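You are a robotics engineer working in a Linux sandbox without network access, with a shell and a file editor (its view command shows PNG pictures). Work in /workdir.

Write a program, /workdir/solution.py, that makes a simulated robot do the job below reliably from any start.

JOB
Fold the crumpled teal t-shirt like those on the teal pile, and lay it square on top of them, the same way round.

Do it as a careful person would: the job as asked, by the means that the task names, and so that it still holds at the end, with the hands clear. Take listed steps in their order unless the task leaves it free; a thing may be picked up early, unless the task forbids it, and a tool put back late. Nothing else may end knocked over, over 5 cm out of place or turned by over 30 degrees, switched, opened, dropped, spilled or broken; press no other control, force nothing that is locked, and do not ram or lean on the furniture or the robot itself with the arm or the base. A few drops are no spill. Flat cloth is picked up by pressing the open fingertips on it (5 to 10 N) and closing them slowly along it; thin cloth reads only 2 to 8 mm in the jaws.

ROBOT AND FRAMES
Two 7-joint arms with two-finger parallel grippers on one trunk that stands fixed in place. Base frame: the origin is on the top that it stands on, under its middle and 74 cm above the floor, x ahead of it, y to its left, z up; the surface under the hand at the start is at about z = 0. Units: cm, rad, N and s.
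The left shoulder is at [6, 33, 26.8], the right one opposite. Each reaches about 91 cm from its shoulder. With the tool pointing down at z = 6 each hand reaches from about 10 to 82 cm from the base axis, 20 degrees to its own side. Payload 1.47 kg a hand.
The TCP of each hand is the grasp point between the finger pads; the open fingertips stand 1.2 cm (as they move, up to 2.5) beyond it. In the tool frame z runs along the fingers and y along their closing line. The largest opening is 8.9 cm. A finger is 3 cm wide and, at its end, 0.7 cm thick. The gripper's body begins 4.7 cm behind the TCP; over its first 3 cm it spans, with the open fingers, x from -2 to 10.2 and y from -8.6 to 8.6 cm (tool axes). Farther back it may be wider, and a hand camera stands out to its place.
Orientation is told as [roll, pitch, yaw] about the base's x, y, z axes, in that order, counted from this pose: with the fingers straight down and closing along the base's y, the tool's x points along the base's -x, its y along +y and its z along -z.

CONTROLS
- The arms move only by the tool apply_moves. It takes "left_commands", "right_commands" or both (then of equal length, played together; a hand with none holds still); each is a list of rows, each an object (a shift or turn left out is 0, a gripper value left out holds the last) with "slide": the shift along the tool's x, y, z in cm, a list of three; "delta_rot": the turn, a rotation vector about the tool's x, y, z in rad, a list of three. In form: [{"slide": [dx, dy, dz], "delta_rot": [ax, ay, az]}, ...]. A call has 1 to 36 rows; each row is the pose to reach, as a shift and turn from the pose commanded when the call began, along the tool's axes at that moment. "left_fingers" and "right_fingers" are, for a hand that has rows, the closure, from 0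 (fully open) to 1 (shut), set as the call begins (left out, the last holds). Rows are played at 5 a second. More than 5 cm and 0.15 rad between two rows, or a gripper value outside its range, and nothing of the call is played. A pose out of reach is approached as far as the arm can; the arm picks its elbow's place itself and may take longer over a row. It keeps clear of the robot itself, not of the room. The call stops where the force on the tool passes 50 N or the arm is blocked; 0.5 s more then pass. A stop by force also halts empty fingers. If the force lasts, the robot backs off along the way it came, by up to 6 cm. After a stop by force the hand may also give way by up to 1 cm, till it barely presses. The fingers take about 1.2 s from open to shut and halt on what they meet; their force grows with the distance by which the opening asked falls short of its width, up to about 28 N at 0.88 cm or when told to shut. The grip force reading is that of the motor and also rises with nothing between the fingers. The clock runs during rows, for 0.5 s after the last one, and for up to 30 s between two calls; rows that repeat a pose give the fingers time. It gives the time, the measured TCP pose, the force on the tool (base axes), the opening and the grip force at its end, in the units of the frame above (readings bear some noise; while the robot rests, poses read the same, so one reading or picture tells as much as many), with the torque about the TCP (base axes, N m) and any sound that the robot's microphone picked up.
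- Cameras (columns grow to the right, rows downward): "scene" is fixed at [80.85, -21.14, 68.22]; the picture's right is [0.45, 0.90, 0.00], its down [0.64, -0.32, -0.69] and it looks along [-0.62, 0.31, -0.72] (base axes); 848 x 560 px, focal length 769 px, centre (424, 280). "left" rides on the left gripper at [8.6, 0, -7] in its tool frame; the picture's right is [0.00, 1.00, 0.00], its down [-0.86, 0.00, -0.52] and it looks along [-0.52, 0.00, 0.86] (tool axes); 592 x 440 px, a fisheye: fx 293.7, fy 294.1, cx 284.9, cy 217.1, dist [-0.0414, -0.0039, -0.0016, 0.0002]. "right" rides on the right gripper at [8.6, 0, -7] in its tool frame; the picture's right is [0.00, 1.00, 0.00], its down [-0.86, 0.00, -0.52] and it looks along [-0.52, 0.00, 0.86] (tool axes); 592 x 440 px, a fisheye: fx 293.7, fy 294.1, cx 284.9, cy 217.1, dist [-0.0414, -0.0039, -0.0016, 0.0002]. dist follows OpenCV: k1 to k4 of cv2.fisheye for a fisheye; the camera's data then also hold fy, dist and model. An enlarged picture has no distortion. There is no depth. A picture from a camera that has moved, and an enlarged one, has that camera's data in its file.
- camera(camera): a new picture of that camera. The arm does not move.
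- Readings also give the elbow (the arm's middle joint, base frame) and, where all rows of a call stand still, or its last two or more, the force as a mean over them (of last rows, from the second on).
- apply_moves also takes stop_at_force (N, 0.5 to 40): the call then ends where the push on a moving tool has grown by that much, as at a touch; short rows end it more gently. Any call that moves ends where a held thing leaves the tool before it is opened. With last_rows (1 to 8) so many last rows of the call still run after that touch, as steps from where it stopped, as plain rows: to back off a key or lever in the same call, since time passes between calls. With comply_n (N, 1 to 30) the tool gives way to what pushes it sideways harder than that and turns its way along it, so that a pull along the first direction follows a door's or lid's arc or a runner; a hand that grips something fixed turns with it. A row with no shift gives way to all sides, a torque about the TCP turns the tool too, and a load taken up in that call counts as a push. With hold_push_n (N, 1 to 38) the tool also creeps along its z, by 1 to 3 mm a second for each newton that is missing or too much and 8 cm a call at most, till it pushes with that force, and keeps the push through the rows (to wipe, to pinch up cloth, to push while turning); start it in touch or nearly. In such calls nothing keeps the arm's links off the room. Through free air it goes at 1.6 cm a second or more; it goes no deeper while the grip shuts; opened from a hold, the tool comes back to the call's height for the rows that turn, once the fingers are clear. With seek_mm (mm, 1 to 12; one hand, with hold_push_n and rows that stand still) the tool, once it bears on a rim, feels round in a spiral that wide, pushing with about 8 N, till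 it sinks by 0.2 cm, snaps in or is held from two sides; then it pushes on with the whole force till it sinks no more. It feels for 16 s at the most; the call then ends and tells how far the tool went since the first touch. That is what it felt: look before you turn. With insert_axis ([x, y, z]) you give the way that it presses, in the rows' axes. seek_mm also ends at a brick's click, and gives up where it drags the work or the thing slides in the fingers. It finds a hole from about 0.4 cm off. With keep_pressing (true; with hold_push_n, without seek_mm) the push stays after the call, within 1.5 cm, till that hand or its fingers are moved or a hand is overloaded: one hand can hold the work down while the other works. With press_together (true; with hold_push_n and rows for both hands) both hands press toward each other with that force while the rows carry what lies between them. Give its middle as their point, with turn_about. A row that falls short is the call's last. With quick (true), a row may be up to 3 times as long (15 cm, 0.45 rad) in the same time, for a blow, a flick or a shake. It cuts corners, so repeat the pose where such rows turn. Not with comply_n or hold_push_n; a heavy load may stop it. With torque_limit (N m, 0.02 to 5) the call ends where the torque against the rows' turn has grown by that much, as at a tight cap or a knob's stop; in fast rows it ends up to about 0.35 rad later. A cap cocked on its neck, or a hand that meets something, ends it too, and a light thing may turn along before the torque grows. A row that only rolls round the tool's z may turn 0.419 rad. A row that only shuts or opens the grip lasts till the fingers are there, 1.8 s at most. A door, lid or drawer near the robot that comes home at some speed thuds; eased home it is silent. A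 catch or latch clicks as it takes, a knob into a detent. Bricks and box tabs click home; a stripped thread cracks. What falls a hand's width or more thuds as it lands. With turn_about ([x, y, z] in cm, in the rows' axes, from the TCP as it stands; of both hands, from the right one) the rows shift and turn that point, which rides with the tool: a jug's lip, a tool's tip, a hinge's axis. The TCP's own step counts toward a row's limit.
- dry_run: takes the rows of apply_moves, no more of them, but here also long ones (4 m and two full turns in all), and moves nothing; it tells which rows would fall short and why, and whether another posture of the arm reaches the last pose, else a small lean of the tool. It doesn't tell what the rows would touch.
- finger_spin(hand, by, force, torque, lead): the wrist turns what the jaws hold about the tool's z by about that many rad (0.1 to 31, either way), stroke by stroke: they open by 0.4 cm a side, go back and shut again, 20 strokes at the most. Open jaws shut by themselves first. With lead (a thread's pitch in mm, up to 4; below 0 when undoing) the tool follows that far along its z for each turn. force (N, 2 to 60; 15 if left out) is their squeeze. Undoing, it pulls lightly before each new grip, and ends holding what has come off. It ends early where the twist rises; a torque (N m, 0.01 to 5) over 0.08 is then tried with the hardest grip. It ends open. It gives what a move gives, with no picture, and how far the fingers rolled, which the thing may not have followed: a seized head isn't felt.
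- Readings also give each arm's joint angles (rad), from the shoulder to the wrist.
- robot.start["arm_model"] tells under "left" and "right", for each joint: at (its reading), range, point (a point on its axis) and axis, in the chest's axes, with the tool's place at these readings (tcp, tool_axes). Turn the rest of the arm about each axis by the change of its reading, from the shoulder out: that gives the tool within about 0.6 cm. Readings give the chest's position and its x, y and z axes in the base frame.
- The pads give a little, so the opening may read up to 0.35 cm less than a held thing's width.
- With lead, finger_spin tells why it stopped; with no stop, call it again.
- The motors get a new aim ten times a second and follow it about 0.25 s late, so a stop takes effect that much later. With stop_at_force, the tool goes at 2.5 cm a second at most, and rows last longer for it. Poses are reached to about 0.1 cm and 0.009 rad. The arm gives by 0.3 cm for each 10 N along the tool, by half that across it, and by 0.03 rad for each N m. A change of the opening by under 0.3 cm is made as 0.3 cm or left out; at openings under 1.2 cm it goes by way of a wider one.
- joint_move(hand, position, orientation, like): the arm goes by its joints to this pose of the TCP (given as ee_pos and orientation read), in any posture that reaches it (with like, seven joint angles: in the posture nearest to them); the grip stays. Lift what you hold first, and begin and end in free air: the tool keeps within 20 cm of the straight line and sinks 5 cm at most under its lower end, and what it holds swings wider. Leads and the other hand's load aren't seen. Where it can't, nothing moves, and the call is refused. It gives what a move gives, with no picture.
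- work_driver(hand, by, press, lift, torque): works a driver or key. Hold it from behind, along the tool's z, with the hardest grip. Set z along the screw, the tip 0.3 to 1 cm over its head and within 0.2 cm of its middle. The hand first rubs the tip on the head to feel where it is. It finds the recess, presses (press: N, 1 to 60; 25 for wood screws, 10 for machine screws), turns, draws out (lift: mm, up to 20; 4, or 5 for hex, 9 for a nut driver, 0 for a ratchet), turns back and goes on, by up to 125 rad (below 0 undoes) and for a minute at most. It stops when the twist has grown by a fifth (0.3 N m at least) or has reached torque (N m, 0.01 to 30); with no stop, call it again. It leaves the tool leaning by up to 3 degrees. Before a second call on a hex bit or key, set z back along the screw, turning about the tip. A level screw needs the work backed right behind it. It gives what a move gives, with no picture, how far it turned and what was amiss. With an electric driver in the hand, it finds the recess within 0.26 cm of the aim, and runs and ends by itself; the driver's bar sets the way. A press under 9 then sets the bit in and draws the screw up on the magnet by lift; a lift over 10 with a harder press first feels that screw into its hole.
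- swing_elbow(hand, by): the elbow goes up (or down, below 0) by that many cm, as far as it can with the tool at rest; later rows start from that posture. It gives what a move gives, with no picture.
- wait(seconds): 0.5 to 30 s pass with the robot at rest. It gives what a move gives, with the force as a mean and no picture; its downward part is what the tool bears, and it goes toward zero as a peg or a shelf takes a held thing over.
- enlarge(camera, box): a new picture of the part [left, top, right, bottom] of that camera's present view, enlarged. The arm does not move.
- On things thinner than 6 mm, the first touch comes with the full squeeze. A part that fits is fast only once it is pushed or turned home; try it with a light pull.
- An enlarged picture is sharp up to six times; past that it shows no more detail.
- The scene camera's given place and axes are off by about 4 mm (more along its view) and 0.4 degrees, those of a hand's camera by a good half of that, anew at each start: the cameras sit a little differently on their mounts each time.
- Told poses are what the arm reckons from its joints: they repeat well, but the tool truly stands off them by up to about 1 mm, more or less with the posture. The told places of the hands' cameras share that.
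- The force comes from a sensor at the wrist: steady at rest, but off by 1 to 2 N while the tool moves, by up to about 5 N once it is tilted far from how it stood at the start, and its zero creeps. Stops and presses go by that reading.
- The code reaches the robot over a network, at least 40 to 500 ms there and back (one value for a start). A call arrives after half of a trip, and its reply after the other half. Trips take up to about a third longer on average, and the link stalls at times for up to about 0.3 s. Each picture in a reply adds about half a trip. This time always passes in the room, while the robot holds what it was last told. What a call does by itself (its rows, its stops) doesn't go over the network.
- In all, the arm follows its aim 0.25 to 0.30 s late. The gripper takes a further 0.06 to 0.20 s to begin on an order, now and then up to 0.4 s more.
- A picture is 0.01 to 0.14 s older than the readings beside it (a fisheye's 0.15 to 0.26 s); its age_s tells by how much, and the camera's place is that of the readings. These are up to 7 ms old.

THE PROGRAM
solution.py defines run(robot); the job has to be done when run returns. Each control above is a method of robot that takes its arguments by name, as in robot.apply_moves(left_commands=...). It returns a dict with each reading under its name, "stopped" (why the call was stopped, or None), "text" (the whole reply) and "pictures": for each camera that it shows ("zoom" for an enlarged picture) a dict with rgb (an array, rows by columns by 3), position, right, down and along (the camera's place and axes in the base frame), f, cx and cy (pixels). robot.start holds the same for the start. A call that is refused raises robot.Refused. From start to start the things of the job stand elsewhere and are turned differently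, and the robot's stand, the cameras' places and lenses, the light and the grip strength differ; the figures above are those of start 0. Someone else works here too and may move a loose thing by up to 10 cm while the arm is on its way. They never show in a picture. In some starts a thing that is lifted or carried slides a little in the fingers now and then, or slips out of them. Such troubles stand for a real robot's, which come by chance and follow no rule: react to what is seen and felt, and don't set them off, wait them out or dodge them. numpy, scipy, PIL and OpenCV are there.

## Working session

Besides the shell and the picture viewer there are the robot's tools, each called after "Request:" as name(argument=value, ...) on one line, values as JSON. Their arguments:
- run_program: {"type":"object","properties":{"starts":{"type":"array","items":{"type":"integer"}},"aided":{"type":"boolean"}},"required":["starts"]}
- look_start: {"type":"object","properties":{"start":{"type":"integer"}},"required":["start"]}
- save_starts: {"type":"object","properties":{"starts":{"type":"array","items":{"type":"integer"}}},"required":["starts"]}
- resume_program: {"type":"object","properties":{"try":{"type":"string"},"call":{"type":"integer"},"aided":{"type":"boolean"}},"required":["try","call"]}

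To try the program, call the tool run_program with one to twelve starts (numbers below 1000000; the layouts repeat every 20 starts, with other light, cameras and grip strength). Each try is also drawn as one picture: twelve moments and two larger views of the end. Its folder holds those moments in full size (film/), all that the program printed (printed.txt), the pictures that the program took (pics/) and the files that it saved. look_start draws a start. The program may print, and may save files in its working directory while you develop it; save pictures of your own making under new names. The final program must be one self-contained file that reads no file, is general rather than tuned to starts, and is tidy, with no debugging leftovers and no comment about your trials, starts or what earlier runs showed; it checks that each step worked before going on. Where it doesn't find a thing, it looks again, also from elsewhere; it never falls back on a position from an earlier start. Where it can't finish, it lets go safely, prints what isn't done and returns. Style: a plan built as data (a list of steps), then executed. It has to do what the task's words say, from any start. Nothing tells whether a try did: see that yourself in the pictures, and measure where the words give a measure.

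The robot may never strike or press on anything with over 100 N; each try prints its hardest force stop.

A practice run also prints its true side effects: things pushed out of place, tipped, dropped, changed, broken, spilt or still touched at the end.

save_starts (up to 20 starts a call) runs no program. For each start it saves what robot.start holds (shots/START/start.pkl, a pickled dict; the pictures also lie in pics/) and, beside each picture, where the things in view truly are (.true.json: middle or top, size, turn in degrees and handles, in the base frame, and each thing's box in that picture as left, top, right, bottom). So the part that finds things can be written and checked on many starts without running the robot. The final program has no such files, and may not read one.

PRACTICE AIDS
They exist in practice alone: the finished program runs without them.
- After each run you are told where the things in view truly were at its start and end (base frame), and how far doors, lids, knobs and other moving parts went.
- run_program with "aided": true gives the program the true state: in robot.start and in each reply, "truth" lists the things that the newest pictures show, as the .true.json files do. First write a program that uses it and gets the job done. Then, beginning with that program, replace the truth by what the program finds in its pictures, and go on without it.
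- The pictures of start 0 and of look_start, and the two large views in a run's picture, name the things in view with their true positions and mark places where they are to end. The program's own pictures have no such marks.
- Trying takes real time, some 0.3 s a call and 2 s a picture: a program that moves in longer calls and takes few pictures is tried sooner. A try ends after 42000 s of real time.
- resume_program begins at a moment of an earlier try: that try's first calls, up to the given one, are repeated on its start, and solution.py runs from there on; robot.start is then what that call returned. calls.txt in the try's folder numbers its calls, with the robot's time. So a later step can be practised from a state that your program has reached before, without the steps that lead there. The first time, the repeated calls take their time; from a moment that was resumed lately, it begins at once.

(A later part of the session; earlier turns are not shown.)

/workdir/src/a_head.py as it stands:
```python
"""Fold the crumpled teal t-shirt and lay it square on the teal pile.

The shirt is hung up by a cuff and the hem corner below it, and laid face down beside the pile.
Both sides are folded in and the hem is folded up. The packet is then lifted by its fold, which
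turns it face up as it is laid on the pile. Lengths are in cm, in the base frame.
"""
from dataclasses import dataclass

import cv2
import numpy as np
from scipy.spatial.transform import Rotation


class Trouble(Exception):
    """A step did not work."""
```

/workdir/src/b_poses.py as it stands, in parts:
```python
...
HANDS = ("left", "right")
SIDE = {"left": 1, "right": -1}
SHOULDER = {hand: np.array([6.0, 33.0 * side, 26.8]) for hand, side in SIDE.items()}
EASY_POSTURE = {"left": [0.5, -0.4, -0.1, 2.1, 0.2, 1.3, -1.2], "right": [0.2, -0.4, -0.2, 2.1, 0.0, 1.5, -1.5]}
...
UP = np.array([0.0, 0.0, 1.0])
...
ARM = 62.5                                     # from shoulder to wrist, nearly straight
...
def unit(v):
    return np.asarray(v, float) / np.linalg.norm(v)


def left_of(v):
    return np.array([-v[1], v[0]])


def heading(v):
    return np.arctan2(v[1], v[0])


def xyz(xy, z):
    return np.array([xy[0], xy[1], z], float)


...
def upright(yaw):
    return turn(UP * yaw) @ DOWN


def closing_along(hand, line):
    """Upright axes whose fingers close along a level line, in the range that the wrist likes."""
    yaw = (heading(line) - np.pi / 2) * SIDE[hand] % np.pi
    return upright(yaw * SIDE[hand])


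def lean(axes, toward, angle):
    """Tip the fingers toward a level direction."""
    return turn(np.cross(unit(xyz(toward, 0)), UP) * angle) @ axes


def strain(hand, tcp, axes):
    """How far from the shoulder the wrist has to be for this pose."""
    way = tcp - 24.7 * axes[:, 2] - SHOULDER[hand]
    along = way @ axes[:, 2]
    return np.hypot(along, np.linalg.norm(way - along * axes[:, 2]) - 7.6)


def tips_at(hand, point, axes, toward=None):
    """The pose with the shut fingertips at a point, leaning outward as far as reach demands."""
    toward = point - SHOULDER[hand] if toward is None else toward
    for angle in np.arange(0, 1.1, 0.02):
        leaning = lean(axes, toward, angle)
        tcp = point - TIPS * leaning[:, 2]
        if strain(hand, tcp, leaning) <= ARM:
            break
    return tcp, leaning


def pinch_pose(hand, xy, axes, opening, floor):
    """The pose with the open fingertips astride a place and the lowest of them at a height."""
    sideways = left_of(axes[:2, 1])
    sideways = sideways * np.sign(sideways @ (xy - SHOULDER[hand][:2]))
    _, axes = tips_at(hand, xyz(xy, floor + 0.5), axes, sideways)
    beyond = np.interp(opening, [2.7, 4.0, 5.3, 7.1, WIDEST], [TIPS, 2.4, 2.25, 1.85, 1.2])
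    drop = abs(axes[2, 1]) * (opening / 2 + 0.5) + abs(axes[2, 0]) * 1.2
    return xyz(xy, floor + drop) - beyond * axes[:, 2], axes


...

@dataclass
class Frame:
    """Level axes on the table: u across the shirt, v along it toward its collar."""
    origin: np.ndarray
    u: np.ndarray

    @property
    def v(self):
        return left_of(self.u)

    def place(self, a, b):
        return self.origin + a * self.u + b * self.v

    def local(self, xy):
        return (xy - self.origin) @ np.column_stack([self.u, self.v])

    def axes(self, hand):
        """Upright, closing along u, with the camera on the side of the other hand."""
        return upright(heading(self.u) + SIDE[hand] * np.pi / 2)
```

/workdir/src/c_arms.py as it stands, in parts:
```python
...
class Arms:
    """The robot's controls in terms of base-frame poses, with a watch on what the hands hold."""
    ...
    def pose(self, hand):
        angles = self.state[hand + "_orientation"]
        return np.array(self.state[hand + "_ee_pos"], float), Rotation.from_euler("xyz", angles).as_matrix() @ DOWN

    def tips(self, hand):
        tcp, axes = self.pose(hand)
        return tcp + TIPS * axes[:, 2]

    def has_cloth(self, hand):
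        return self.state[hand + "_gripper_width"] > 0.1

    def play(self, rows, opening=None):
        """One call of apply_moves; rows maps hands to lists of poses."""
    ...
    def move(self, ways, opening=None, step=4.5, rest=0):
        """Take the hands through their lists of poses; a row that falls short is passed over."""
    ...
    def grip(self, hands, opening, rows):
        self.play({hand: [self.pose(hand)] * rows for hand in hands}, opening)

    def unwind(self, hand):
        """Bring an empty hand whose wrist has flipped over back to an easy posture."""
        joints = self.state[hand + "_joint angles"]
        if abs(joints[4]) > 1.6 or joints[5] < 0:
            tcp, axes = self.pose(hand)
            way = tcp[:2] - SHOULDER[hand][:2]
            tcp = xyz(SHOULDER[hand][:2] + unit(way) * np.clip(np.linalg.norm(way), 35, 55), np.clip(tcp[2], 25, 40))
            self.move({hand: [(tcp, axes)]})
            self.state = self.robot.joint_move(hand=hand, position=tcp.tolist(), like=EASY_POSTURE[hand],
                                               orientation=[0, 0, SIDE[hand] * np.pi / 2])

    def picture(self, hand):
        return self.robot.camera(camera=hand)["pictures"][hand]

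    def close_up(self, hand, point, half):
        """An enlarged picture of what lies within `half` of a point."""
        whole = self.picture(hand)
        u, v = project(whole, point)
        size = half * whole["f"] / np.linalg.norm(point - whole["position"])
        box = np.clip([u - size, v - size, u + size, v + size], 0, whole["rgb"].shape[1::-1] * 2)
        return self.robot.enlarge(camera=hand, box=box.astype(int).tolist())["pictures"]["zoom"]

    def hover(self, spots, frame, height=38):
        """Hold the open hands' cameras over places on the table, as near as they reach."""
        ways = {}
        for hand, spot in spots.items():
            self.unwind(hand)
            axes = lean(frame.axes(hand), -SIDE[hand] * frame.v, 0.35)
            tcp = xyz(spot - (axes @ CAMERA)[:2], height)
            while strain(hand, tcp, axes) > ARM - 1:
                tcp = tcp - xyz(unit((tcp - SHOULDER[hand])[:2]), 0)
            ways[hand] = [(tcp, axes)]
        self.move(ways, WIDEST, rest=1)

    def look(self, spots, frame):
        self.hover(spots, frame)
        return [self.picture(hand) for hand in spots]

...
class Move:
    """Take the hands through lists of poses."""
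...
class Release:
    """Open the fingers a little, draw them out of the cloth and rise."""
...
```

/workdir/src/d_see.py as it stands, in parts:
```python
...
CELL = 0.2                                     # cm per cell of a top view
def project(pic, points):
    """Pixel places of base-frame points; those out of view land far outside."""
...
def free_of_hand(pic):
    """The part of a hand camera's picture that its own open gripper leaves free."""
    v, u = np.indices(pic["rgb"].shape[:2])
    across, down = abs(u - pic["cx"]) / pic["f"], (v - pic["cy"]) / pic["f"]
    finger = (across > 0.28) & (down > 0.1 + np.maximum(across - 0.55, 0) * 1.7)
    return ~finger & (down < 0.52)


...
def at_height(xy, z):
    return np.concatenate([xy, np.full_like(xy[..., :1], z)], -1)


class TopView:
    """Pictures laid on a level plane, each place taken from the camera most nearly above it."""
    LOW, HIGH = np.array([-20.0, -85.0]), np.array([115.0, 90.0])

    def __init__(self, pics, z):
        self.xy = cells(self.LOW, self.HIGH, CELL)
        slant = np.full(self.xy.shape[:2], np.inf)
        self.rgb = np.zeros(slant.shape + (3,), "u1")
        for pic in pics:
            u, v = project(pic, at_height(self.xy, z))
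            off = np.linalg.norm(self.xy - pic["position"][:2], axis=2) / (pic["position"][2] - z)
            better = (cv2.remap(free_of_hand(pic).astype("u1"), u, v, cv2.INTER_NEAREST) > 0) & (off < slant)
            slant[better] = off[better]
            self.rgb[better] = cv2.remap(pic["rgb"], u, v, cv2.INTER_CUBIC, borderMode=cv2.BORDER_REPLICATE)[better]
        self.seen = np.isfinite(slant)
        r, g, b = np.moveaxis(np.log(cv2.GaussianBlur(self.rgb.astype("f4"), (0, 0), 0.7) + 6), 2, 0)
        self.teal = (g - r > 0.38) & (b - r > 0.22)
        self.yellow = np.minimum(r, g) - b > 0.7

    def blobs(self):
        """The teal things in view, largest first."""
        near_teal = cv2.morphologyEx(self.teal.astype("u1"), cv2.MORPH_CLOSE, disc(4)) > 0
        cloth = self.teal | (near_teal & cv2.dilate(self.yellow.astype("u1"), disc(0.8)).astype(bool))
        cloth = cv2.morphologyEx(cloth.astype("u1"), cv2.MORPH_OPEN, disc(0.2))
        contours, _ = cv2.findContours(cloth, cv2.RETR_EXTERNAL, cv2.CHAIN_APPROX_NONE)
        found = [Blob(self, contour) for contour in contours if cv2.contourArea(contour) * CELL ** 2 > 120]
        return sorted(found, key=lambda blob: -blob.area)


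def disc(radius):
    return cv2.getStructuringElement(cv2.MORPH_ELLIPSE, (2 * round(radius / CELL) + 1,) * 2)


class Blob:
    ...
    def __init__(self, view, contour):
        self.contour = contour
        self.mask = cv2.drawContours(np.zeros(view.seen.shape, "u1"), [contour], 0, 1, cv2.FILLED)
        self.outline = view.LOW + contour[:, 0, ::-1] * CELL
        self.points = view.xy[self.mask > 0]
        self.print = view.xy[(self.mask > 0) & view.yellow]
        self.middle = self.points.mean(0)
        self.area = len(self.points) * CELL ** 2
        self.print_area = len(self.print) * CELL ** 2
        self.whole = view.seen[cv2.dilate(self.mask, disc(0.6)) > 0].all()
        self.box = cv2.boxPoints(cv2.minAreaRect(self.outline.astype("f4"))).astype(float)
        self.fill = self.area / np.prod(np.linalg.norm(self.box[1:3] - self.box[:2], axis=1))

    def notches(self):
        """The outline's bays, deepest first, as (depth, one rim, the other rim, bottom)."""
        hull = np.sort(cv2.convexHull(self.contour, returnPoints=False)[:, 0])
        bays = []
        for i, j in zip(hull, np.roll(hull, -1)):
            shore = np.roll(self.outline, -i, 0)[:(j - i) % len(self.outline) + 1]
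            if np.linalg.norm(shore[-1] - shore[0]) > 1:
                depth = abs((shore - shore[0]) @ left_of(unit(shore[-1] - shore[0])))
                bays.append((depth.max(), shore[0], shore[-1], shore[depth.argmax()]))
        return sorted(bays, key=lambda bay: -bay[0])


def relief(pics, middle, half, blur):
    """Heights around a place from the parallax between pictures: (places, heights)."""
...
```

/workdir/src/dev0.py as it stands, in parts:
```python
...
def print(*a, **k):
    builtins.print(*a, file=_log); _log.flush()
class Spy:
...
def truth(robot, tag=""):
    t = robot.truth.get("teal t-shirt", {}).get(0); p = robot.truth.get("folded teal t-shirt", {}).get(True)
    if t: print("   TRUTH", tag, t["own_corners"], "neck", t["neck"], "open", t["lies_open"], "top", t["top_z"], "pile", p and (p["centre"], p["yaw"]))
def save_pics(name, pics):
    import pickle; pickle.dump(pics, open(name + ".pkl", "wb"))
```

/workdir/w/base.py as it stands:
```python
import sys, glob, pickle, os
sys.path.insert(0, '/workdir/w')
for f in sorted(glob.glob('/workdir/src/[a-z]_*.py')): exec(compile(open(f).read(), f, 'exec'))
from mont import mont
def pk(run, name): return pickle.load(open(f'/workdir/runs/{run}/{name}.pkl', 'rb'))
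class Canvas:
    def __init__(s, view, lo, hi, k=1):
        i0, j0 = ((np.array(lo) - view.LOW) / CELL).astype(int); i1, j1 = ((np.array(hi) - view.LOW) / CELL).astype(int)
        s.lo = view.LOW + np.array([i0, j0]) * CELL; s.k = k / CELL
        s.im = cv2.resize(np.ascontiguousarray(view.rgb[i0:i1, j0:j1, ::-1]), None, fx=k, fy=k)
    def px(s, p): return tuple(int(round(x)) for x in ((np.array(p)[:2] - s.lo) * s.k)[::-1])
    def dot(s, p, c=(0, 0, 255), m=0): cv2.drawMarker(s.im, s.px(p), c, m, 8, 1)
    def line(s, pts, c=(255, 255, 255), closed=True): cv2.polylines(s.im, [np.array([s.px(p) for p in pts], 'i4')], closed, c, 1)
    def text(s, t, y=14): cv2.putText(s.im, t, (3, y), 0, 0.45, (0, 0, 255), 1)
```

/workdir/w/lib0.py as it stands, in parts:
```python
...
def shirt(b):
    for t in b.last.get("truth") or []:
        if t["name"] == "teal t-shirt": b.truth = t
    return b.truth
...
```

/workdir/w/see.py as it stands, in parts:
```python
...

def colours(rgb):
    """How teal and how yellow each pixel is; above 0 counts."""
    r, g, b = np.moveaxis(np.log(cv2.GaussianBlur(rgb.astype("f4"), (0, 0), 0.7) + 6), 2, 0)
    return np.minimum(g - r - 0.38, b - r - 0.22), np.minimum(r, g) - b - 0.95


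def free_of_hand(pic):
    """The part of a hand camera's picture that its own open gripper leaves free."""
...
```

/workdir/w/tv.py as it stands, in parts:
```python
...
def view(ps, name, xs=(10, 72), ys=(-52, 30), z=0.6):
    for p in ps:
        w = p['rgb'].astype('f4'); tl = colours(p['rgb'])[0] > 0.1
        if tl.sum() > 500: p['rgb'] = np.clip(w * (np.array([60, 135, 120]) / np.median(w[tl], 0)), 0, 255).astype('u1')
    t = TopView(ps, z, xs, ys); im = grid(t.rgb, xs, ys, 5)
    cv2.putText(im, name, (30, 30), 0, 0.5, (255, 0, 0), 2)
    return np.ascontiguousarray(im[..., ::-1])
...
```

View /workdir/w/o.jpg

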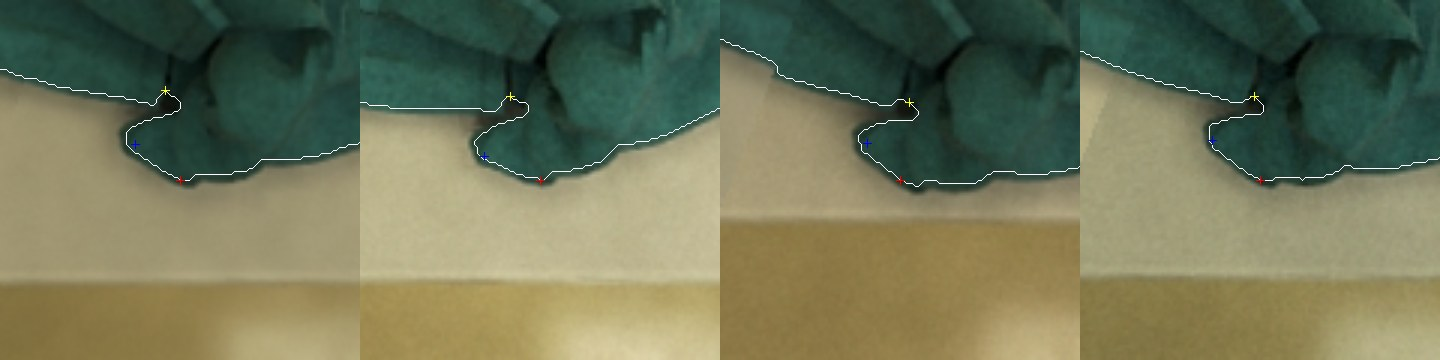

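```bash
cd /workdir; python3 - <<'EOF'
import re
p='src/a_head.py'; s=open(p).read()
s=s.replace("from scipy.spatial","from scipy.ndimage import map_coordinates\nfrom scipy.spatial")
s=s.replace('''    """A step did not work."""
''','''    """A step did not work."""


class Moved(Trouble):
    """The shirt is no longer where it was seen."""
''')
open(p,'w').write(s)

p='src/b_poses.py'; s=open(p).read()
s=s.replace('''def tips_at(hand, point, axes, toward=None):
    """The pose with the shut fingertips at a point, leaning outward as far as reach demands."""
    toward = point - SHOULDER[hand] if toward is None else toward
    for angle in np.arange(0, 1.1, 0.02):''','''def tips_at(hand, point, axes, toward=None):
    """The pose with the shut fingertips at a point, leaning outward as far as reach demands."""
    toward = point - SHOULDER[hand] if toward is None else toward
    for angle in np.arange(0, 1.01, 0.02):''')
s=s.replace('''def pinch_pose(''','''def reaches(hand, point, axes):
    return strain(hand, *tips_at(hand, point, axes)) <= ARM


def arc(hand, start, end, axes, tilt, z, rise=0.8):
    """Poses that swing the fingertips over a fold line; z holds the first and last height."""
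    radius, way = np.linalg.norm(end - start) / 2, []
    for part in np.linspace(0, 1, 9)[1:]:
        place = start + (end - start) * (1 - np.cos(np.pi * part)) / 2
        height = np.interp(part, [0, 0.5], z) + rise * radius * np.sin(np.pi * part)
        way.append(tips_at(hand, xyz(place, height), lean(axes, start - end, tilt * part)))
    return way


def pinch_pose(''')
s=s.replace('''        return upright(heading(self.u) + SIDE[hand] * np.pi / 2)
''','''        return upright(heading(self.u) + SIDE[hand] * np.pi / 2)


BASE = Frame(np.zeros(2), np.array([1.0, 0.0]))
''')
open(p,'w').write(s)

p='src/c_arms.py'; s=open(p).read()
a=s.index("    def unwind("); b=s.index("    def picture(")
s=s[:a]+'''    def unwind(self, hand):
        """Take an empty hand by its joints to an easy posture."""
        tcp, axes = self.pose(hand)
        way = tcp[:2] - SHOULDER[hand][:2]
        place = SHOULDER[hand][:2] + unit(way) * np.clip(np.linalg.norm(way), 35, 55)
        if tcp[2] < 24:
            self.move({hand: [(xyz(tcp, 25), axes)]})
        self.state = self.robot.joint_move(hand=hand, position=[*place, 32.0], like=EASY_POSTURE[hand],
                                           orientation=[0, 0, SIDE[hand] * np.pi / 2])

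    def awkward(self, hand):
        joints = self.state[hand + "_joint angles"]
        return abs(joints[4]) > 1.6 or not 0 < joints[5] < 2.6

'''+s[b:]
s=s.replace("            self.unwind(hand)\n            axes = lean(frame","            if self.awkward(hand):\n                self.unwind(hand)\n            axes = lean(frame")
a=s.index("@dataclass\nclass Pinch"); b=s.index("@dataclass\nclass Release")
s=s[:a]+'''@dataclass
class Pinch:
    """Come down on the cloth and shut the fingers, again if they catch nothing or too much."""
    spots: dict                                # hand: (place, tool axes)
    opening: float
    floor: float = 0.05                        # the height of the lowest fingertip
    deeper: float = 0.15
    thickest: float = 2.0
    sweep: tuple = (0, 0, 0)                   # the hands' shift as they shut, so that one finger stands still
    shirt: object = None                       # as it was seen; it must still lie there

    def do(self, arms):
        floor = dict.fromkeys(self.spots, self.floor)
        for attempt in range(4):
            opening = self.opening + attempt / 2
            poses = {hand: pinch_pose(hand, xy, axes, opening, floor[hand])
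                     for hand, (xy, axes) in self.spots.items() if hand not in arms.holding}
            if attempt:
                arms.grip(poses, opening, 1)
            arms.move({hand: [(tcp + 5 * UP, axes)] for hand, (tcp, axes) in poses.items()}, opening, rest=1)
            if self.shirt and not all(self.shirt.still_in(arms.picture(hand)) for hand in poses):
                raise Moved("the shirt has been moved")
            arms.move({hand: [pose] for hand, pose in poses.items()}, step=3)
            arms.play({hand: [(tcp + np.multiply(self.sweep, part), axes) for part in (0.6, 1, 1, 1, 1)]
                       for hand, (tcp, axes) in poses.items()}, 0)
            weak = [hand for hand in poses if arms.has_cloth(hand) and arms.state[hand + "_grip_force"] < 15]
            if weak:
                arms.grip(weak, 0, 3)
            for hand in poses:
                if not arms.has_cloth(hand):
                    floor[hand] -= self.deeper
                elif arms.state[hand + "_gripper_width"] > self.thickest and attempt < 3:
                    floor[hand] += 0.7 * self.deeper
                else:
                    arms.holding.add(hand)
            if arms.holding >= set(self.spots):
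                return
        raise Trouble("the fingers did not catch the cloth")


@dataclass
class Tauten:
    """Draw the hands apart till the cloth between them pulls."""
    pull: float = 1.0

    def do(self, arms):
        while True:
            line = arms.pose("left")[0] - arms.pose("right")[0]
            pull = np.subtract(arms.state["right_ft_force"], arms.state["left_ft_force"]) @ unit(line) / 2
            if pull > self.pull or np.linalg.norm(line) > 90:
                return
            step = unit(line) * (1 if pull > 0.35 else 2)
            arms.move({hand: [(arms.pose(hand)[0] + SIDE[hand] * step, arms.pose(hand)[1])] for hand in HANDS})


'''+s[b:]
open(p,'w').write(s)

p='src/d_see.py'; s=open(p).read()
s=s.replace('''class TopView:''','''def colours(rgb):
    """Where a picture is teal, where it has the print's yellow, and its brightness."""
    r, g, b = np.moveaxis(np.log(cv2.GaussianBlur(rgb.astype("f4"), (0, 0), 0.7) + 6), 2, 0)
    return (g - r > 0.38) & (b - r > 0.22), np.minimum(r, g) - b > 0.7, g


class TopView:''')
s=s.replace('''        r, g, b = np.moveaxis(np.log(cv2.GaussianBlur(self.rgb.astype("f4"), (0, 0), 0.7) + 6), 2, 0)
        self.teal = (g - r > 0.38) & (b - r > 0.22)
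        self.yellow = np.minimum(r, g) - b > 0.7
''','''        self.teal, self.yellow, _ = colours(self.rgb)
''')
s=s.replace('''    def blobs(self):
        """The teal things in view, largest first."""
        near_teal = cv2.morphologyEx(self.teal.astype("u1"), cv2.MORPH_CLOSE, disc(4)) > 0
        cloth = self.teal | (near_teal & cv2.dilate(self.yellow.astype("u1"), disc(0.8)).astype(bool))
        cloth = cv2.morphologyEx(cloth.astype("u1"), cv2.MORPH_OPEN, disc(0.2))
''','''    def blobs(self, pile=None):
        """The teal things in view, largest first, leaving out the pile if it is given."""
        teal = self.teal & ~pile.covers(self.xy, 2.5) if pile else self.teal
        near_teal = cv2.morphologyEx(teal.astype("u1"), cv2.MORPH_CLOSE, disc(4)) > 0
        cloth = teal | (near_teal & cv2.dilate(self.yellow.astype("u1"), disc(0.8)).astype(bool))
        cloth = cv2.morphologyEx(cloth.astype("u1"), cv2.MORPH_OPEN, disc(0.2))
        cloth = cv2.morphologyEx(cloth, cv2.MORPH_CLOSE, disc(0.6))
''')
s=s.replace('''        self.points = view.xy[self.mask > 0]
''','''        self.points = view.xy[self.mask > 0]
        self.core = view.xy[cv2.erode(self.mask, disc(1.8)) > 0]
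''')
s=s.replace('''    def notches(self):
        """The outline's bays, deepest first, as (depth, one rim, the other rim, bottom)."""''','''    def still_in(self, pic):
        """Whether a new picture shows no bare table where this lay."""
        teal, yellow, bright = colours(pic["rgb"])
        if not teal.any():
            return False
        bare = ~teal & ~yellow & (bright > np.median(bright[teal]))
        bare = cv2.erode(bare.astype("u1"), np.ones((5, 5))) & free_of_hand(pic)
        u, v = project(pic, at_height(self.core[::2, None], 0.5))
        return 2 * CELL ** 2 * (map_coordinates(bare, [v, u], order=0) > 0).sum() < 15

    def notches(self):
        """The outline's bays, deepest first, as (depth, shore from rim to rim, index of the bottom)."""''')
s=s.replace("bays.append((depth.max(), shore[0], shore[-1], shore[depth.argmax()]))","bays.append((depth.max(), shore, depth.argmax()))")
open(p,'w').write(s)
EOF
cat > src/e_read.py <<'EOF'
# ------------------------------------------------------------------ shapes
@dataclass
class Pile:
    frame: Frame                               # at its middle; u runs from the collar to the fold
    length: float
    width: float
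    top: float

    @classmethod
    def of(cls, blob, top):
        short, long = sorted(np.diff(blob.box[:3], axis=0), key=np.linalg.norm)
        middle = blob.box.mean(0)
        u = unit(long) * np.sign((blob.middle - middle) @ long)        # the collar's end is the emptier one
        return cls(Frame(middle, u), np.linalg.norm(long), np.linalg.norm(short), top)

    def covers(self, xy, margin):
        return (abs(self.frame.local(xy)) < np.array([self.length, self.width]) / 2 + margin).all(-1)


class Heap:
    """The crumpled shirt: its axis from the collar's end, the hem corner, and roughly the cuff."""

    def __init__(self, blob):
        depth, shore, bottom = blob.notches()[0]
        if depth < 2.5 or not blob.print_area:
            raise Trouble("no hem corner shows on the heap")
        axis = np.linalg.eigh(np.cov(blob.points.T))[1][:, 1]
        self.axis = axis * np.sign((blob.middle - blob.print.mean(0)) @ axis)
        if shore[0] @ self.axis > shore[-1] @ self.axis:
            shore, bottom = shore[::-1], len(shore) - 1 - bottom
        across = left_of(self.axis)
        self.inward = across * np.sign((blob.middle - shore[bottom]) @ across)
        tongue = shore[bottom:]
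        tip = tongue[np.argmax(tongue @ (-self.axis - 0.7 * self.inward))]
        self.hem = tip + 0.7 * self.axis
        self.cuff = self.hem - 0.9 * self.axis + 10.6 * self.inward


def sleeve_crest(pics, near):
    """The steep edge of the sleeve that lies on the heap: (place, uphill direction, height)."""
    xy, heights = relief(pics, near, 6, 0.35)
    size = xy[1, 0, 0] - xy[0, 0, 0]
    slope = np.dstack(np.gradient(cv2.GaussianBlur(heights, (0, 0), 0.5 / size)))
    uphill = unit(slope[np.linalg.norm(xy - near, axis=2) < 2.5].mean(0))
    steps = np.arange(-3, 4, 0.1)
    band = near + steps[:, None, None] * uphill + np.linspace(-1.5, 1.5, 7)[:, None] * left_of(uphill)
    profile = np.median(map_coordinates(heights, np.moveaxis((band - xy[0, 0]) / size, 2, 0), order=1), 1)
    rise = profile[10:] - profile[:-10]
    foot = np.argmax(rise[:-10])
    if rise[foot] < 1:
        raise Trouble("no sleeve shows on the heap")
    return near + steps[foot + 5] * uphill, uphill, profile[foot:foot + 20].max()


class Flat:
    """The edges of the spread or folded shirt, in a frame that runs along its far side."""

    def __init__(self, blob, bench):
        self.blob = blob
        self.set_frame(bench)
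        along = np.arange(self.end + 4, self.top - 7)
        if len(along) < 8:
            raise Trouble("the shirt is bunched up")
        slope, offset = np.polyfit(along, [self.sides(b)[1] for b in along], 1)
        self.set_frame(Frame(bench.place(offset + slope * self.top, self.top), unit(bench.u - slope * bench.v)))
        self.length = self.top - self.end

    def set_frame(self, frame):
        self.frame, self.points = frame, frame.local(self.blob.points)
        self.end, self.top = np.percentile(self.points[:, 1], 1), self.points[:, 1].max()

    def sides(self, b):
        across = self.points[abs(self.points[:, 1] - b) < 0.5, 0]
        return across.min(), across.max()

    def end_at(self, a):
        return self.points[abs(self.points[:, 0] - a) < 0.5, 1].min()

    def collar(self):
        """Where across the frame the dip of the neck lies, or None."""
        for depth, shore, _ in self.blob.notches():
            rims = self.frame.local(shore[[0, -1]])
            if depth > 1 and rims[:, 1].min() > self.top - 4 and 10 < np.ptp(rims[:, 0]) < 20:
                return rims[:, 0].mean()
        return None


EOF
cat > src/f_job.py <<'EOF'
# ------------------------------------------------------------------ the job
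SEARCH = [((45, 34), (45, -14)), ((65, 35), (60, -10)), ((30, 55), (30, -45)), ((55, 60), (55, -45))]
P = dict(depth=0.6, out=10.0, far_cuff=15.5, far_hem=15.3, tau=0.15, spread=3.0, sweep=1.5, sleeve_b=15, narrow=0.0, over=4.8, stop=3.5)


class Job:
    """What is known of the pile and the shirt."""

    def __init__(self, robot):
        self.arms = Arms(robot)
        self.pile = self.bench = self.blob = self.flat = None

    def see_pile(self, pile):
        """Measure the pile from two places above it."""
        for _ in range(3):
            frame = Frame(pile.frame.origin, pile.frame.u * np.sign(pile.frame.u[0]))
            pics = [self.arms.look({"left": frame.place(a, 4)}, frame)[0] for a in (-5, 5)]
            top = np.median(relief(pics, frame.origin, 7, 1.5)[1])
            blobs = [blob for blob in TopView(pics, top - 0.5).blobs() if blob.print_area > 20]
            if blobs:
                blob = min(blobs, key=lambda blob: np.linalg.norm(blob.middle - frame.origin))
                pile = Pile.of(blob, top)
                if blob.whole:
                    return pile
        raise Trouble("the pile could not be measured")

    def see_shirt(self, middle, half, z=0.6):
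        """Look down on both ends of the shirt; look further afield if it isn't wholly in view."""
        frame = self.bench
        for attempt in range(len(SEARCH) + 2):
            pics = self.arms.look({hand: middle + SIDE[hand] * half * frame.v for hand in HANDS}, frame)
            blobs = TopView(pics, z).blobs(self.pile)
            if blobs and blobs[0].whole:
                self.blob = blobs[0]
                save_pics("look%03d" % self.arms.robot.n, pics)
                return self.blob
            middle = blobs[0].middle if blobs else np.mean(SEARCH[attempt % len(SEARCH)], 0)
        raise Trouble("the shirt was not found")

    def see_flat(self, length):
        middle = (self.flat.frame.place(-15, -length / 2) if self.flat else self.bench.place(-2, -length / 2))
        self.flat = Flat(self.see_shirt(middle, max(length / 2 - 12, 10)), self.bench)
        return self.flat


def survey(job):
    """Find the pile and the heap, and choose the place beside the pile where the folding is done."""
    pics = []
    for hand in HANDS:
        job.arms.unwind(hand)
    for spots in SEARCH:
        pics += job.arms.look(dict(zip(HANDS, np.array(spots, float))), BASE)
        blobs = sorted(TopView(pics, 2).blobs(), key=lambda blob: -blob.print_area * blob.fill)
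        if len(blobs) > 1 and blobs[0].print_area > 40:
            break
    else:
        raise Trouble("the pile and the shirt were not both found")
    pile = job.pile = job.see_pile(Pile.of(blobs[0], 2))
    job.blob = max(blobs[1:], key=lambda blob: blob.area)
    robot = pile.frame.local(BASE.origin)
    job.bench = Frame(pile.frame.place(min(robot[0] + 42.5, pile.length / 2 - 14.5),
                                       min(robot[1] + 24, -pile.width / 2 - 5.5)), pile.frame.u)
    print("pile", pile, "bench", job.bench)
    return []


def take_cuff(job):
    arms, bench = job.arms, job.bench
    heap = Heap(job.see_shirt(job.blob.middle, 12))
    pics = []
    for a, b in ((5, 0), (0, 2), (-5, 0)):
        spots = {"left": heap.cuff + a * bench.u + b * bench.v}
        arms.hover(spots if pics else {**spots, "right": heap.hem - 30 * bench.v}, bench, 26)
        pics.append(arms.close_up("left", xyz(heap.cuff, 5), 9))
    if not job.blob.still_in(arms.picture("left")):
        raise Moved("the shirt has been moved")
    crest, uphill, height = sleeve_crest(pics, heap.cuff)
    print("cuff", heap.cuff, crest, height, "hem", heap.hem)
    job.heap = heap
    axes = closing_along("left", unit(uphill + heap.inward))
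    return [Pinch({"left": (crest, axes)}, 4.0, height - P["depth"], deeper=0.5, thickest=0.38, shirt=job.blob),
            Move({"left": [tips_at("left", xyz(crest, height + 6), axes),
                           tips_at("left", xyz(crest - 16 * bench.u + 4 * bench.v, 17.5), axes)]})]


def take_hem(job):
    heap = job.heap
    return [Pinch({"right": (heap.hem, closing_along("right", heap.inward))}, 4.4, 0.3)]


def hang(job):
    arms, bench = job.arms, job.bench
    ends = {"left": bench.place(-6, -9), "right": bench.place(-6, -60)}
    halfway = {"left": xyz(ends["left"], 32), "right": xyz(arms.tips("right")[:2] - 12 * bench.v, 13)}
    return [Move({hand: [tips_at(hand, halfway[hand], arms.pose(hand)[1]),
                         tips_at(hand, xyz(ends[hand], 51.5), bench.axes(hand))] for hand in HANDS}, rest=1),
            Tauten()]


def span_of(arms):
    return np.linalg.norm(arms.tips("left") - arms.tips("right"))


def check_hang(job):
    print("span", span_of(job.arms))
    if not 48 < span_of(job.arms) < 62:
        raise Trouble("the shirt does not hang by one side")


def lay_out(job):
    """Lay the shirt down away from the robot, and fold the side that the hands hold back over it."""
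    bench, span, out = job.bench, span_of(job.arms) - 1, P["out"]
    ends = {"left": np.array([32.3, -10.8]), "right": np.array([32.3 - out, -10.8 - np.sqrt(span ** 2 - out ** 2)])}
    creases = {"left": P["far_cuff"], "right": P["far_hem"]}
    way = np.array([np.cos(P["tau"]), -np.sin(P["tau"])])
    nearest = bench.local(BASE.origin)[0] + 16
    down, over = {}, {}
    for hand in HANDS:
        down[hand] = []
        for height in (62, 50, 38, 25, 12):
            if hand == "right":
                height += 0.9 * span * np.sin(P["tau"]) - out * (1 - height / 62)
            a, b = ends[hand] - 1.05 * height * way
            axes = lean(bench.axes(hand), -SIDE[hand] * bench.v, np.clip((height - 35) / 45, 0, 0.7))
            down[hand].append(tips_at(hand, xyz(bench.place(max(a, nearest), b), height), axes))
        end = bench.place(*ends[hand])
        down[hand].append(tips_at(hand, xyz(end, 2.5), bench.axes(hand)))
        over[hand] = arc(hand, end, bench.place(2 * creases[hand] - ends[hand][0], ends[hand][1]), bench.axes(hand), 0.6, (2, 2))
    return [Move({hand: down[hand][:1] for hand in HANDS}, rest=3),
            Move({hand: down[hand][1:] for hand in HANDS}),
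            Move(over, step=3),
            Release()]


def check_laid(job):
    job.flat = None
    flat = job.see_flat(66)
    tell(flat)
    if flat.collar() is None or not 58 < flat.length < 74 or flat.blob.print_area > 10:
        raise Trouble("the shirt does not lie spread out face down")


def tell(flat):
    print("flat", flat.frame, "len %.1f" % flat.length, "collar", flat.collar(), "sides", [np.round(flat.sides(b), 1).tolist() for b in np.arange(-6, flat.end, -9)])


def fold_near_side(job):
    flat = job.flat
    frame = flat.frame
    width = np.clip(-2 * flat.collar(), job.pile.width - 1, job.pile.width + 0.5) - P["narrow"]
    along = {"left": flat.top - P["sleeve_b"], "right": flat.end_at(flat.sides(flat.end + 3)[0] + 2) + 1.7}
    inset, crease = {"left": 2.0, "right": 1.0}, {"left": -width - 0.5, "right": -width + 0.5}
    spots, over = {}, {}
    for hand in HANDS:
        a, b = flat.sides(along[hand])[0] + inset[hand], along[hand]
        spots[hand] = frame.place(a, b), frame.axes(hand)
        end = frame.place(2 * crease[hand] - a, b + (P["spread"] if hand == "left" else 0))
        over[hand] = arc(hand, frame.place(a + P["sweep"], b), end, frame.axes(hand), 0.5, (0.3, 1.5))
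    return [Pinch(spots, 4.4, 0.3, sweep=xyz(P["sweep"] * frame.u, 0), shirt=flat.blob), Move(over, step=3), Release()]


def check_strip(job):
    flat = job.see_flat(66)
    tell(flat)


def fold_up_hem(job):
    flat = job.flat
    frame = flat.frame
    b = flat.end + 3
    near, far = flat.sides(b)
    end = 2 * (flat.top - job.pile.length + 0.5 - P["over"]) - b
    middle, half = np.mean(flat.sides(end)), (far - near) / 2 - 1.2
    spots, over = {}, {}
    for hand in HANDS:
        start = frame.place((near + far) / 2 - SIDE[hand] * half, b)
        spots[hand] = start, lean(frame.axes(hand), SIDE[hand] * frame.u, 0.1)
        over[hand] = arc(hand, start, frame.place(middle - SIDE[hand] * half, end), frame.axes(hand),
                         0.3 if hand == "left" else 0, (0.3, 3.5), 0.75)
    approach = {"left": [tips_at("left", xyz(spots["left"][0] + 35 * frame.v, 22), frame.axes("left"))],
                "right": [tips_at("right", xyz(spots["right"][0], 22), frame.axes("right"))]}
    return [Move(approach, 4.0), Pinch(spots, 4.0, 0.0, shirt=flat.blob), Move(over, step=4), Release()]


def check_packet(job):
    flat = job.see_flat(35)
    tell(flat)


def carry(job):
    """Lift the packet by its fold, turn its collar to the pile's, and lay it down face up."""
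    flat, arms = job.flat, job.arms
    frame = flat.frame
    arms.hover({"right": frame.place(0, flat.end - 10)}, frame)
    pile = job.pile = job.see_pile(job.pile)
    near, far = flat.sides(flat.end + 3)
    across = {"left": near + 2.3, "right": far - 2.3}
    places = {hand: frame.place(a, flat.end_at(a) + 1.6) for hand, a in across.items()}
    middle, half = sum(places.values()) / 2, (far - near) / 2 - 2.3

    def pair(centre, height, forward):
        """Both hands' poses astride a place, as they face a level direction."""
        return {hand: tips_at(hand, xyz(centre + SIDE[hand] * half * left_of(forward), height),
                              upright(heading(forward) + SIDE[hand] * np.pi / 2)) for hand in HANDS}

    def through(*pairs):
        return {hand: [poses[hand] for poses in pairs] for hand in HANDS}

    u, v, fold = pile.frame.u, frame.v, pile.length / 2
    spots = {hand: (places[hand], lean(pair(middle, 5, v)[hand][1], v, 0.25)) for hand in HANDS}
    spots = {hand: (places[hand], lean(upright(heading(v) + SIDE[hand] * np.pi / 2), v, 0.25)) for hand in HANDS}
    above = pile.frame.place(fold - 37.6, 0)
    lift = through(pair(middle + 2 * v, 10, v), pair(middle + 14 * v, 28, v), pair(middle + 20 * v, 40, unit(3 * v + u)),
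                   pair((middle + above) / 2 + 2 * u, 42, unit(v + 3 * u)), pair(above, 41, u))
    path = [(35.6, 37), (29.6, 32), (19.6, 23), (9.6, 14), (P["stop"] + 1.5, 9.5), (P["stop"], 7.5)]
    lay = []
    for short, height in path:
        while not reaches("right", xyz(pile.frame.place(fold - short, -half), height), pile.frame.axes("right")):
            short += 0.25
        lay.append(pair(pile.frame.place(fold - short, 0), height + pile.top - 3.2, u))
    return [Move({"left": [tips_at("left", xyz(places["left"] + 15 * v, 24), upright(heading(v) + 0.8))],
                  "right": [tips_at("right", xyz(places["right"], 24), upright(heading(v) - np.pi / 2))]}, 5.5),
            Pinch(spots, 5.5, 0.1, shirt=flat.blob),
            Move(lift, rest=6), Move(through(*lay), step=3), Release()]


def check_pile(job):
    arms = job.arms
    arms.move({"right": [(xyz(job.bench.place(2, -28), 32), job.bench.axes("right"))]})
    pile = job.see_pile(job.pile)
    print("end", pile)


PLAN = [(survey, None), (take_cuff, None), (take_hem, None), (hang, check_hang), (lay_out, check_laid),
        (fold_near_side, check_strip), (fold_up_hem, check_packet), (carry, check_pile)]


EOF
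cat > w/e.py <<'EOF'
def run(robot):
    np.set_printoptions(precision=2, suppress=True, legacy="1.25")
    robot = Spy(robot); job = Job(robot); vary()
    try:
        for plan, check in PLAN:
            for attempt in range(3):
                try:
                    print("==", plan.__name__); job.arms.run(plan(job)); break
                except Moved as e:
                    print("MOVED", e); job.arms.run([Release()])
            robot.camera(camera="scene")
            if check: check(job)
            truth(robot)
    except Trouble as e:
        print("TROUBLE", e); builtins.print("TROUBLE", plan.__name__, e); robot.camera(camera="scene")
EOF
cat > w/v.py <<'EOF'
def vary(): pass
EOF
cat > mk.sh <<'EOF'
cd /workdir; cat src/[a-z]_*.py src/dev0.py w/v.py w/e.py > solution.py; python3 -m pyflakes solution.py 2>/dev/null; python3 -c "import ast;ast.parse(open('solution.py').read())"
EOF
sh mk.sh
cat > w/t1.py <<'EOF'
exec(open('/workdir/w/base.py').read())
for r in sorted(glob.glob('runs/018_*')):
    r=os.path.basename(r)
    if r.endswith('21'): continue
    tr=pk(r,'truth'); t=tr['teal t-shirt'][0]; oc=np.array(t['own_corners']); neck=np.array(t['neck']); p=tr['folded teal t-shirt'][True]
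    ps=pk(r,'pile'); pb=min(TopView([ps[0],ps[2]],2.7).blobs(),key=lambda b:np.linalg.norm(b.middle-p['centre'][:2])); pile=Pile.of(pb,3.2)
    ps=pk(r,'heap')+[pk(r,'pile')[1]]
    b=TopView(ps,0.6).blobs(pile)[0]; h=Heap(b)
    ax=unit((oc[3]-neck)[:2]); g=oc[3][:2]-1.9*ax+0.6*left_of(ax); L=lambda p:(np.array([p@ax,p@left_of(ax)])).round(1)
    c,up,z=sleeve_crest(pk(r,'cuff'),h.cuff)
    print(r[-2:],pile.frame.u.round(2),b.whole,round(b.notches()[0][0],1),'hem',L(h.hem-oc[0][:2]-0.5*ax),'cuff',L(h.cuff-g),L(c-g),round(z,1),'ang %.2f'%((heading(unit(up+h.inward))-heading(left_of(ax))+3.14)%6.28-3.14), [b.still_in(q) for q in ps])
EOF
python3 w/t1.py
```

```text
20 [1. 0.] True 3.9 hem [ 0.1 -0.1] cuff [ 0.1 -0.2] [-0.1 -0.3] 6.2 ang -0.41 [np.True_, np.True_, np.True_]
22 [1. 0.] True 3.9 hem [0.2 0.2] cuff [0.1 0.1] [-0.1 -0.1] 6.2 ang -0.39 [np.True_, np.True_, np.True_]
23 [1. 0.] True 3.8 hem [ 0.5 -0.6] cuff [ 0.8 -0.6] [ 0.5 -0.9] 7.0 ang -0.42 [np.True_, np.True_, np.True_]
24 [1. 0.] True 3.8 hem [ 0.5 -0.1] cuff [ 0.6 -0.1] [ 0.4 -0.3] 6.0 ang -0.43 [np.True_, np.True_, np.True_]
25 [ 0.73 -0.69] True 3.8 hem [ 0.7 -0.6] cuff [ 1.  -0.7] [ 0.5 -1.1] 6.5 ang -0.44 [np.True_, np.False_, np.True_]
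26 [1. 0.] True 4.0 hem [ 0.3 -0.1] cuff [ 0.1 -0.2] [ 0.1 -0.3] 6.4 ang -0.40 [np.True_, np.True_, np.True_]
27 [1. 0.] True 4.0 hem [ 0.6 -0.3] cuff [ 0.7 -0.3] [ 0.2 -0.7] 7.0 ang -0.42 [np.True_, np.True_, np.True_]
28 [1. 0.] True 3.9 hem [ 0.2 -0. ] cuff [ 0.2 -0.1] [-0.1 -0.3] 6.6 ang -0.40 [np.True_, np.True_, np.True_]
29 [1. 0.] True 3.9 hem [ 0.6 -0.3] cuff [ 0.6 -0.4] [ 0.3 -0.7] 6.6 ang -0.42 [np.True_, np.True_, np.True_]
31 [1.   0.02] True 3.9 hem [0.5 0.3] cuff [0.5 0.2] [-0.  -0.3] 6.2 ang -0.45 [np.True_, np.True_, np.True_]
32 [1. 0.] True 3.8 hem [ 0.1 -0.5] cuff [ 0.2 -0.5] [-0.1 -0.9] 6.6 ang -0.43 [np.True_, np.True_, np.True_]
```

```bash
cd /workdir; python3 - <<'EOF'
p='src/f_job.py'; s=open(p).read()
s=s.replace('unit(uphill + heap.inward))\n    return [Pinch({"left": (crest, axes)}','unit(uphill + 1.7 * heap.inward))\n    return [Pinch({"left": (crest + 0.3 * uphill, axes)}')
open(p,'w').write(s)
p='src/d_see.py'; s=open(p).read()
s=s.replace('''        u, v = project(pic, at_height(self.core[::2, None], 0.5))
        return 2 * CELL ** 2 * (map_coordinates(bare, [v, u], order=0) > 0).sum() < 15''','''        u, v = project(pic, at_height(self.core, 0.5))
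        close = np.linalg.norm(self.core - pic["position"][:2], axis=1) < 22
        return CELL ** 2 * (close & (map_coordinates(bare, [v, u], order=0) > 0)).sum() < 15''')
open(p,'w').write(s)
EOF
sh mk.sh
```

```text
(no output)
```

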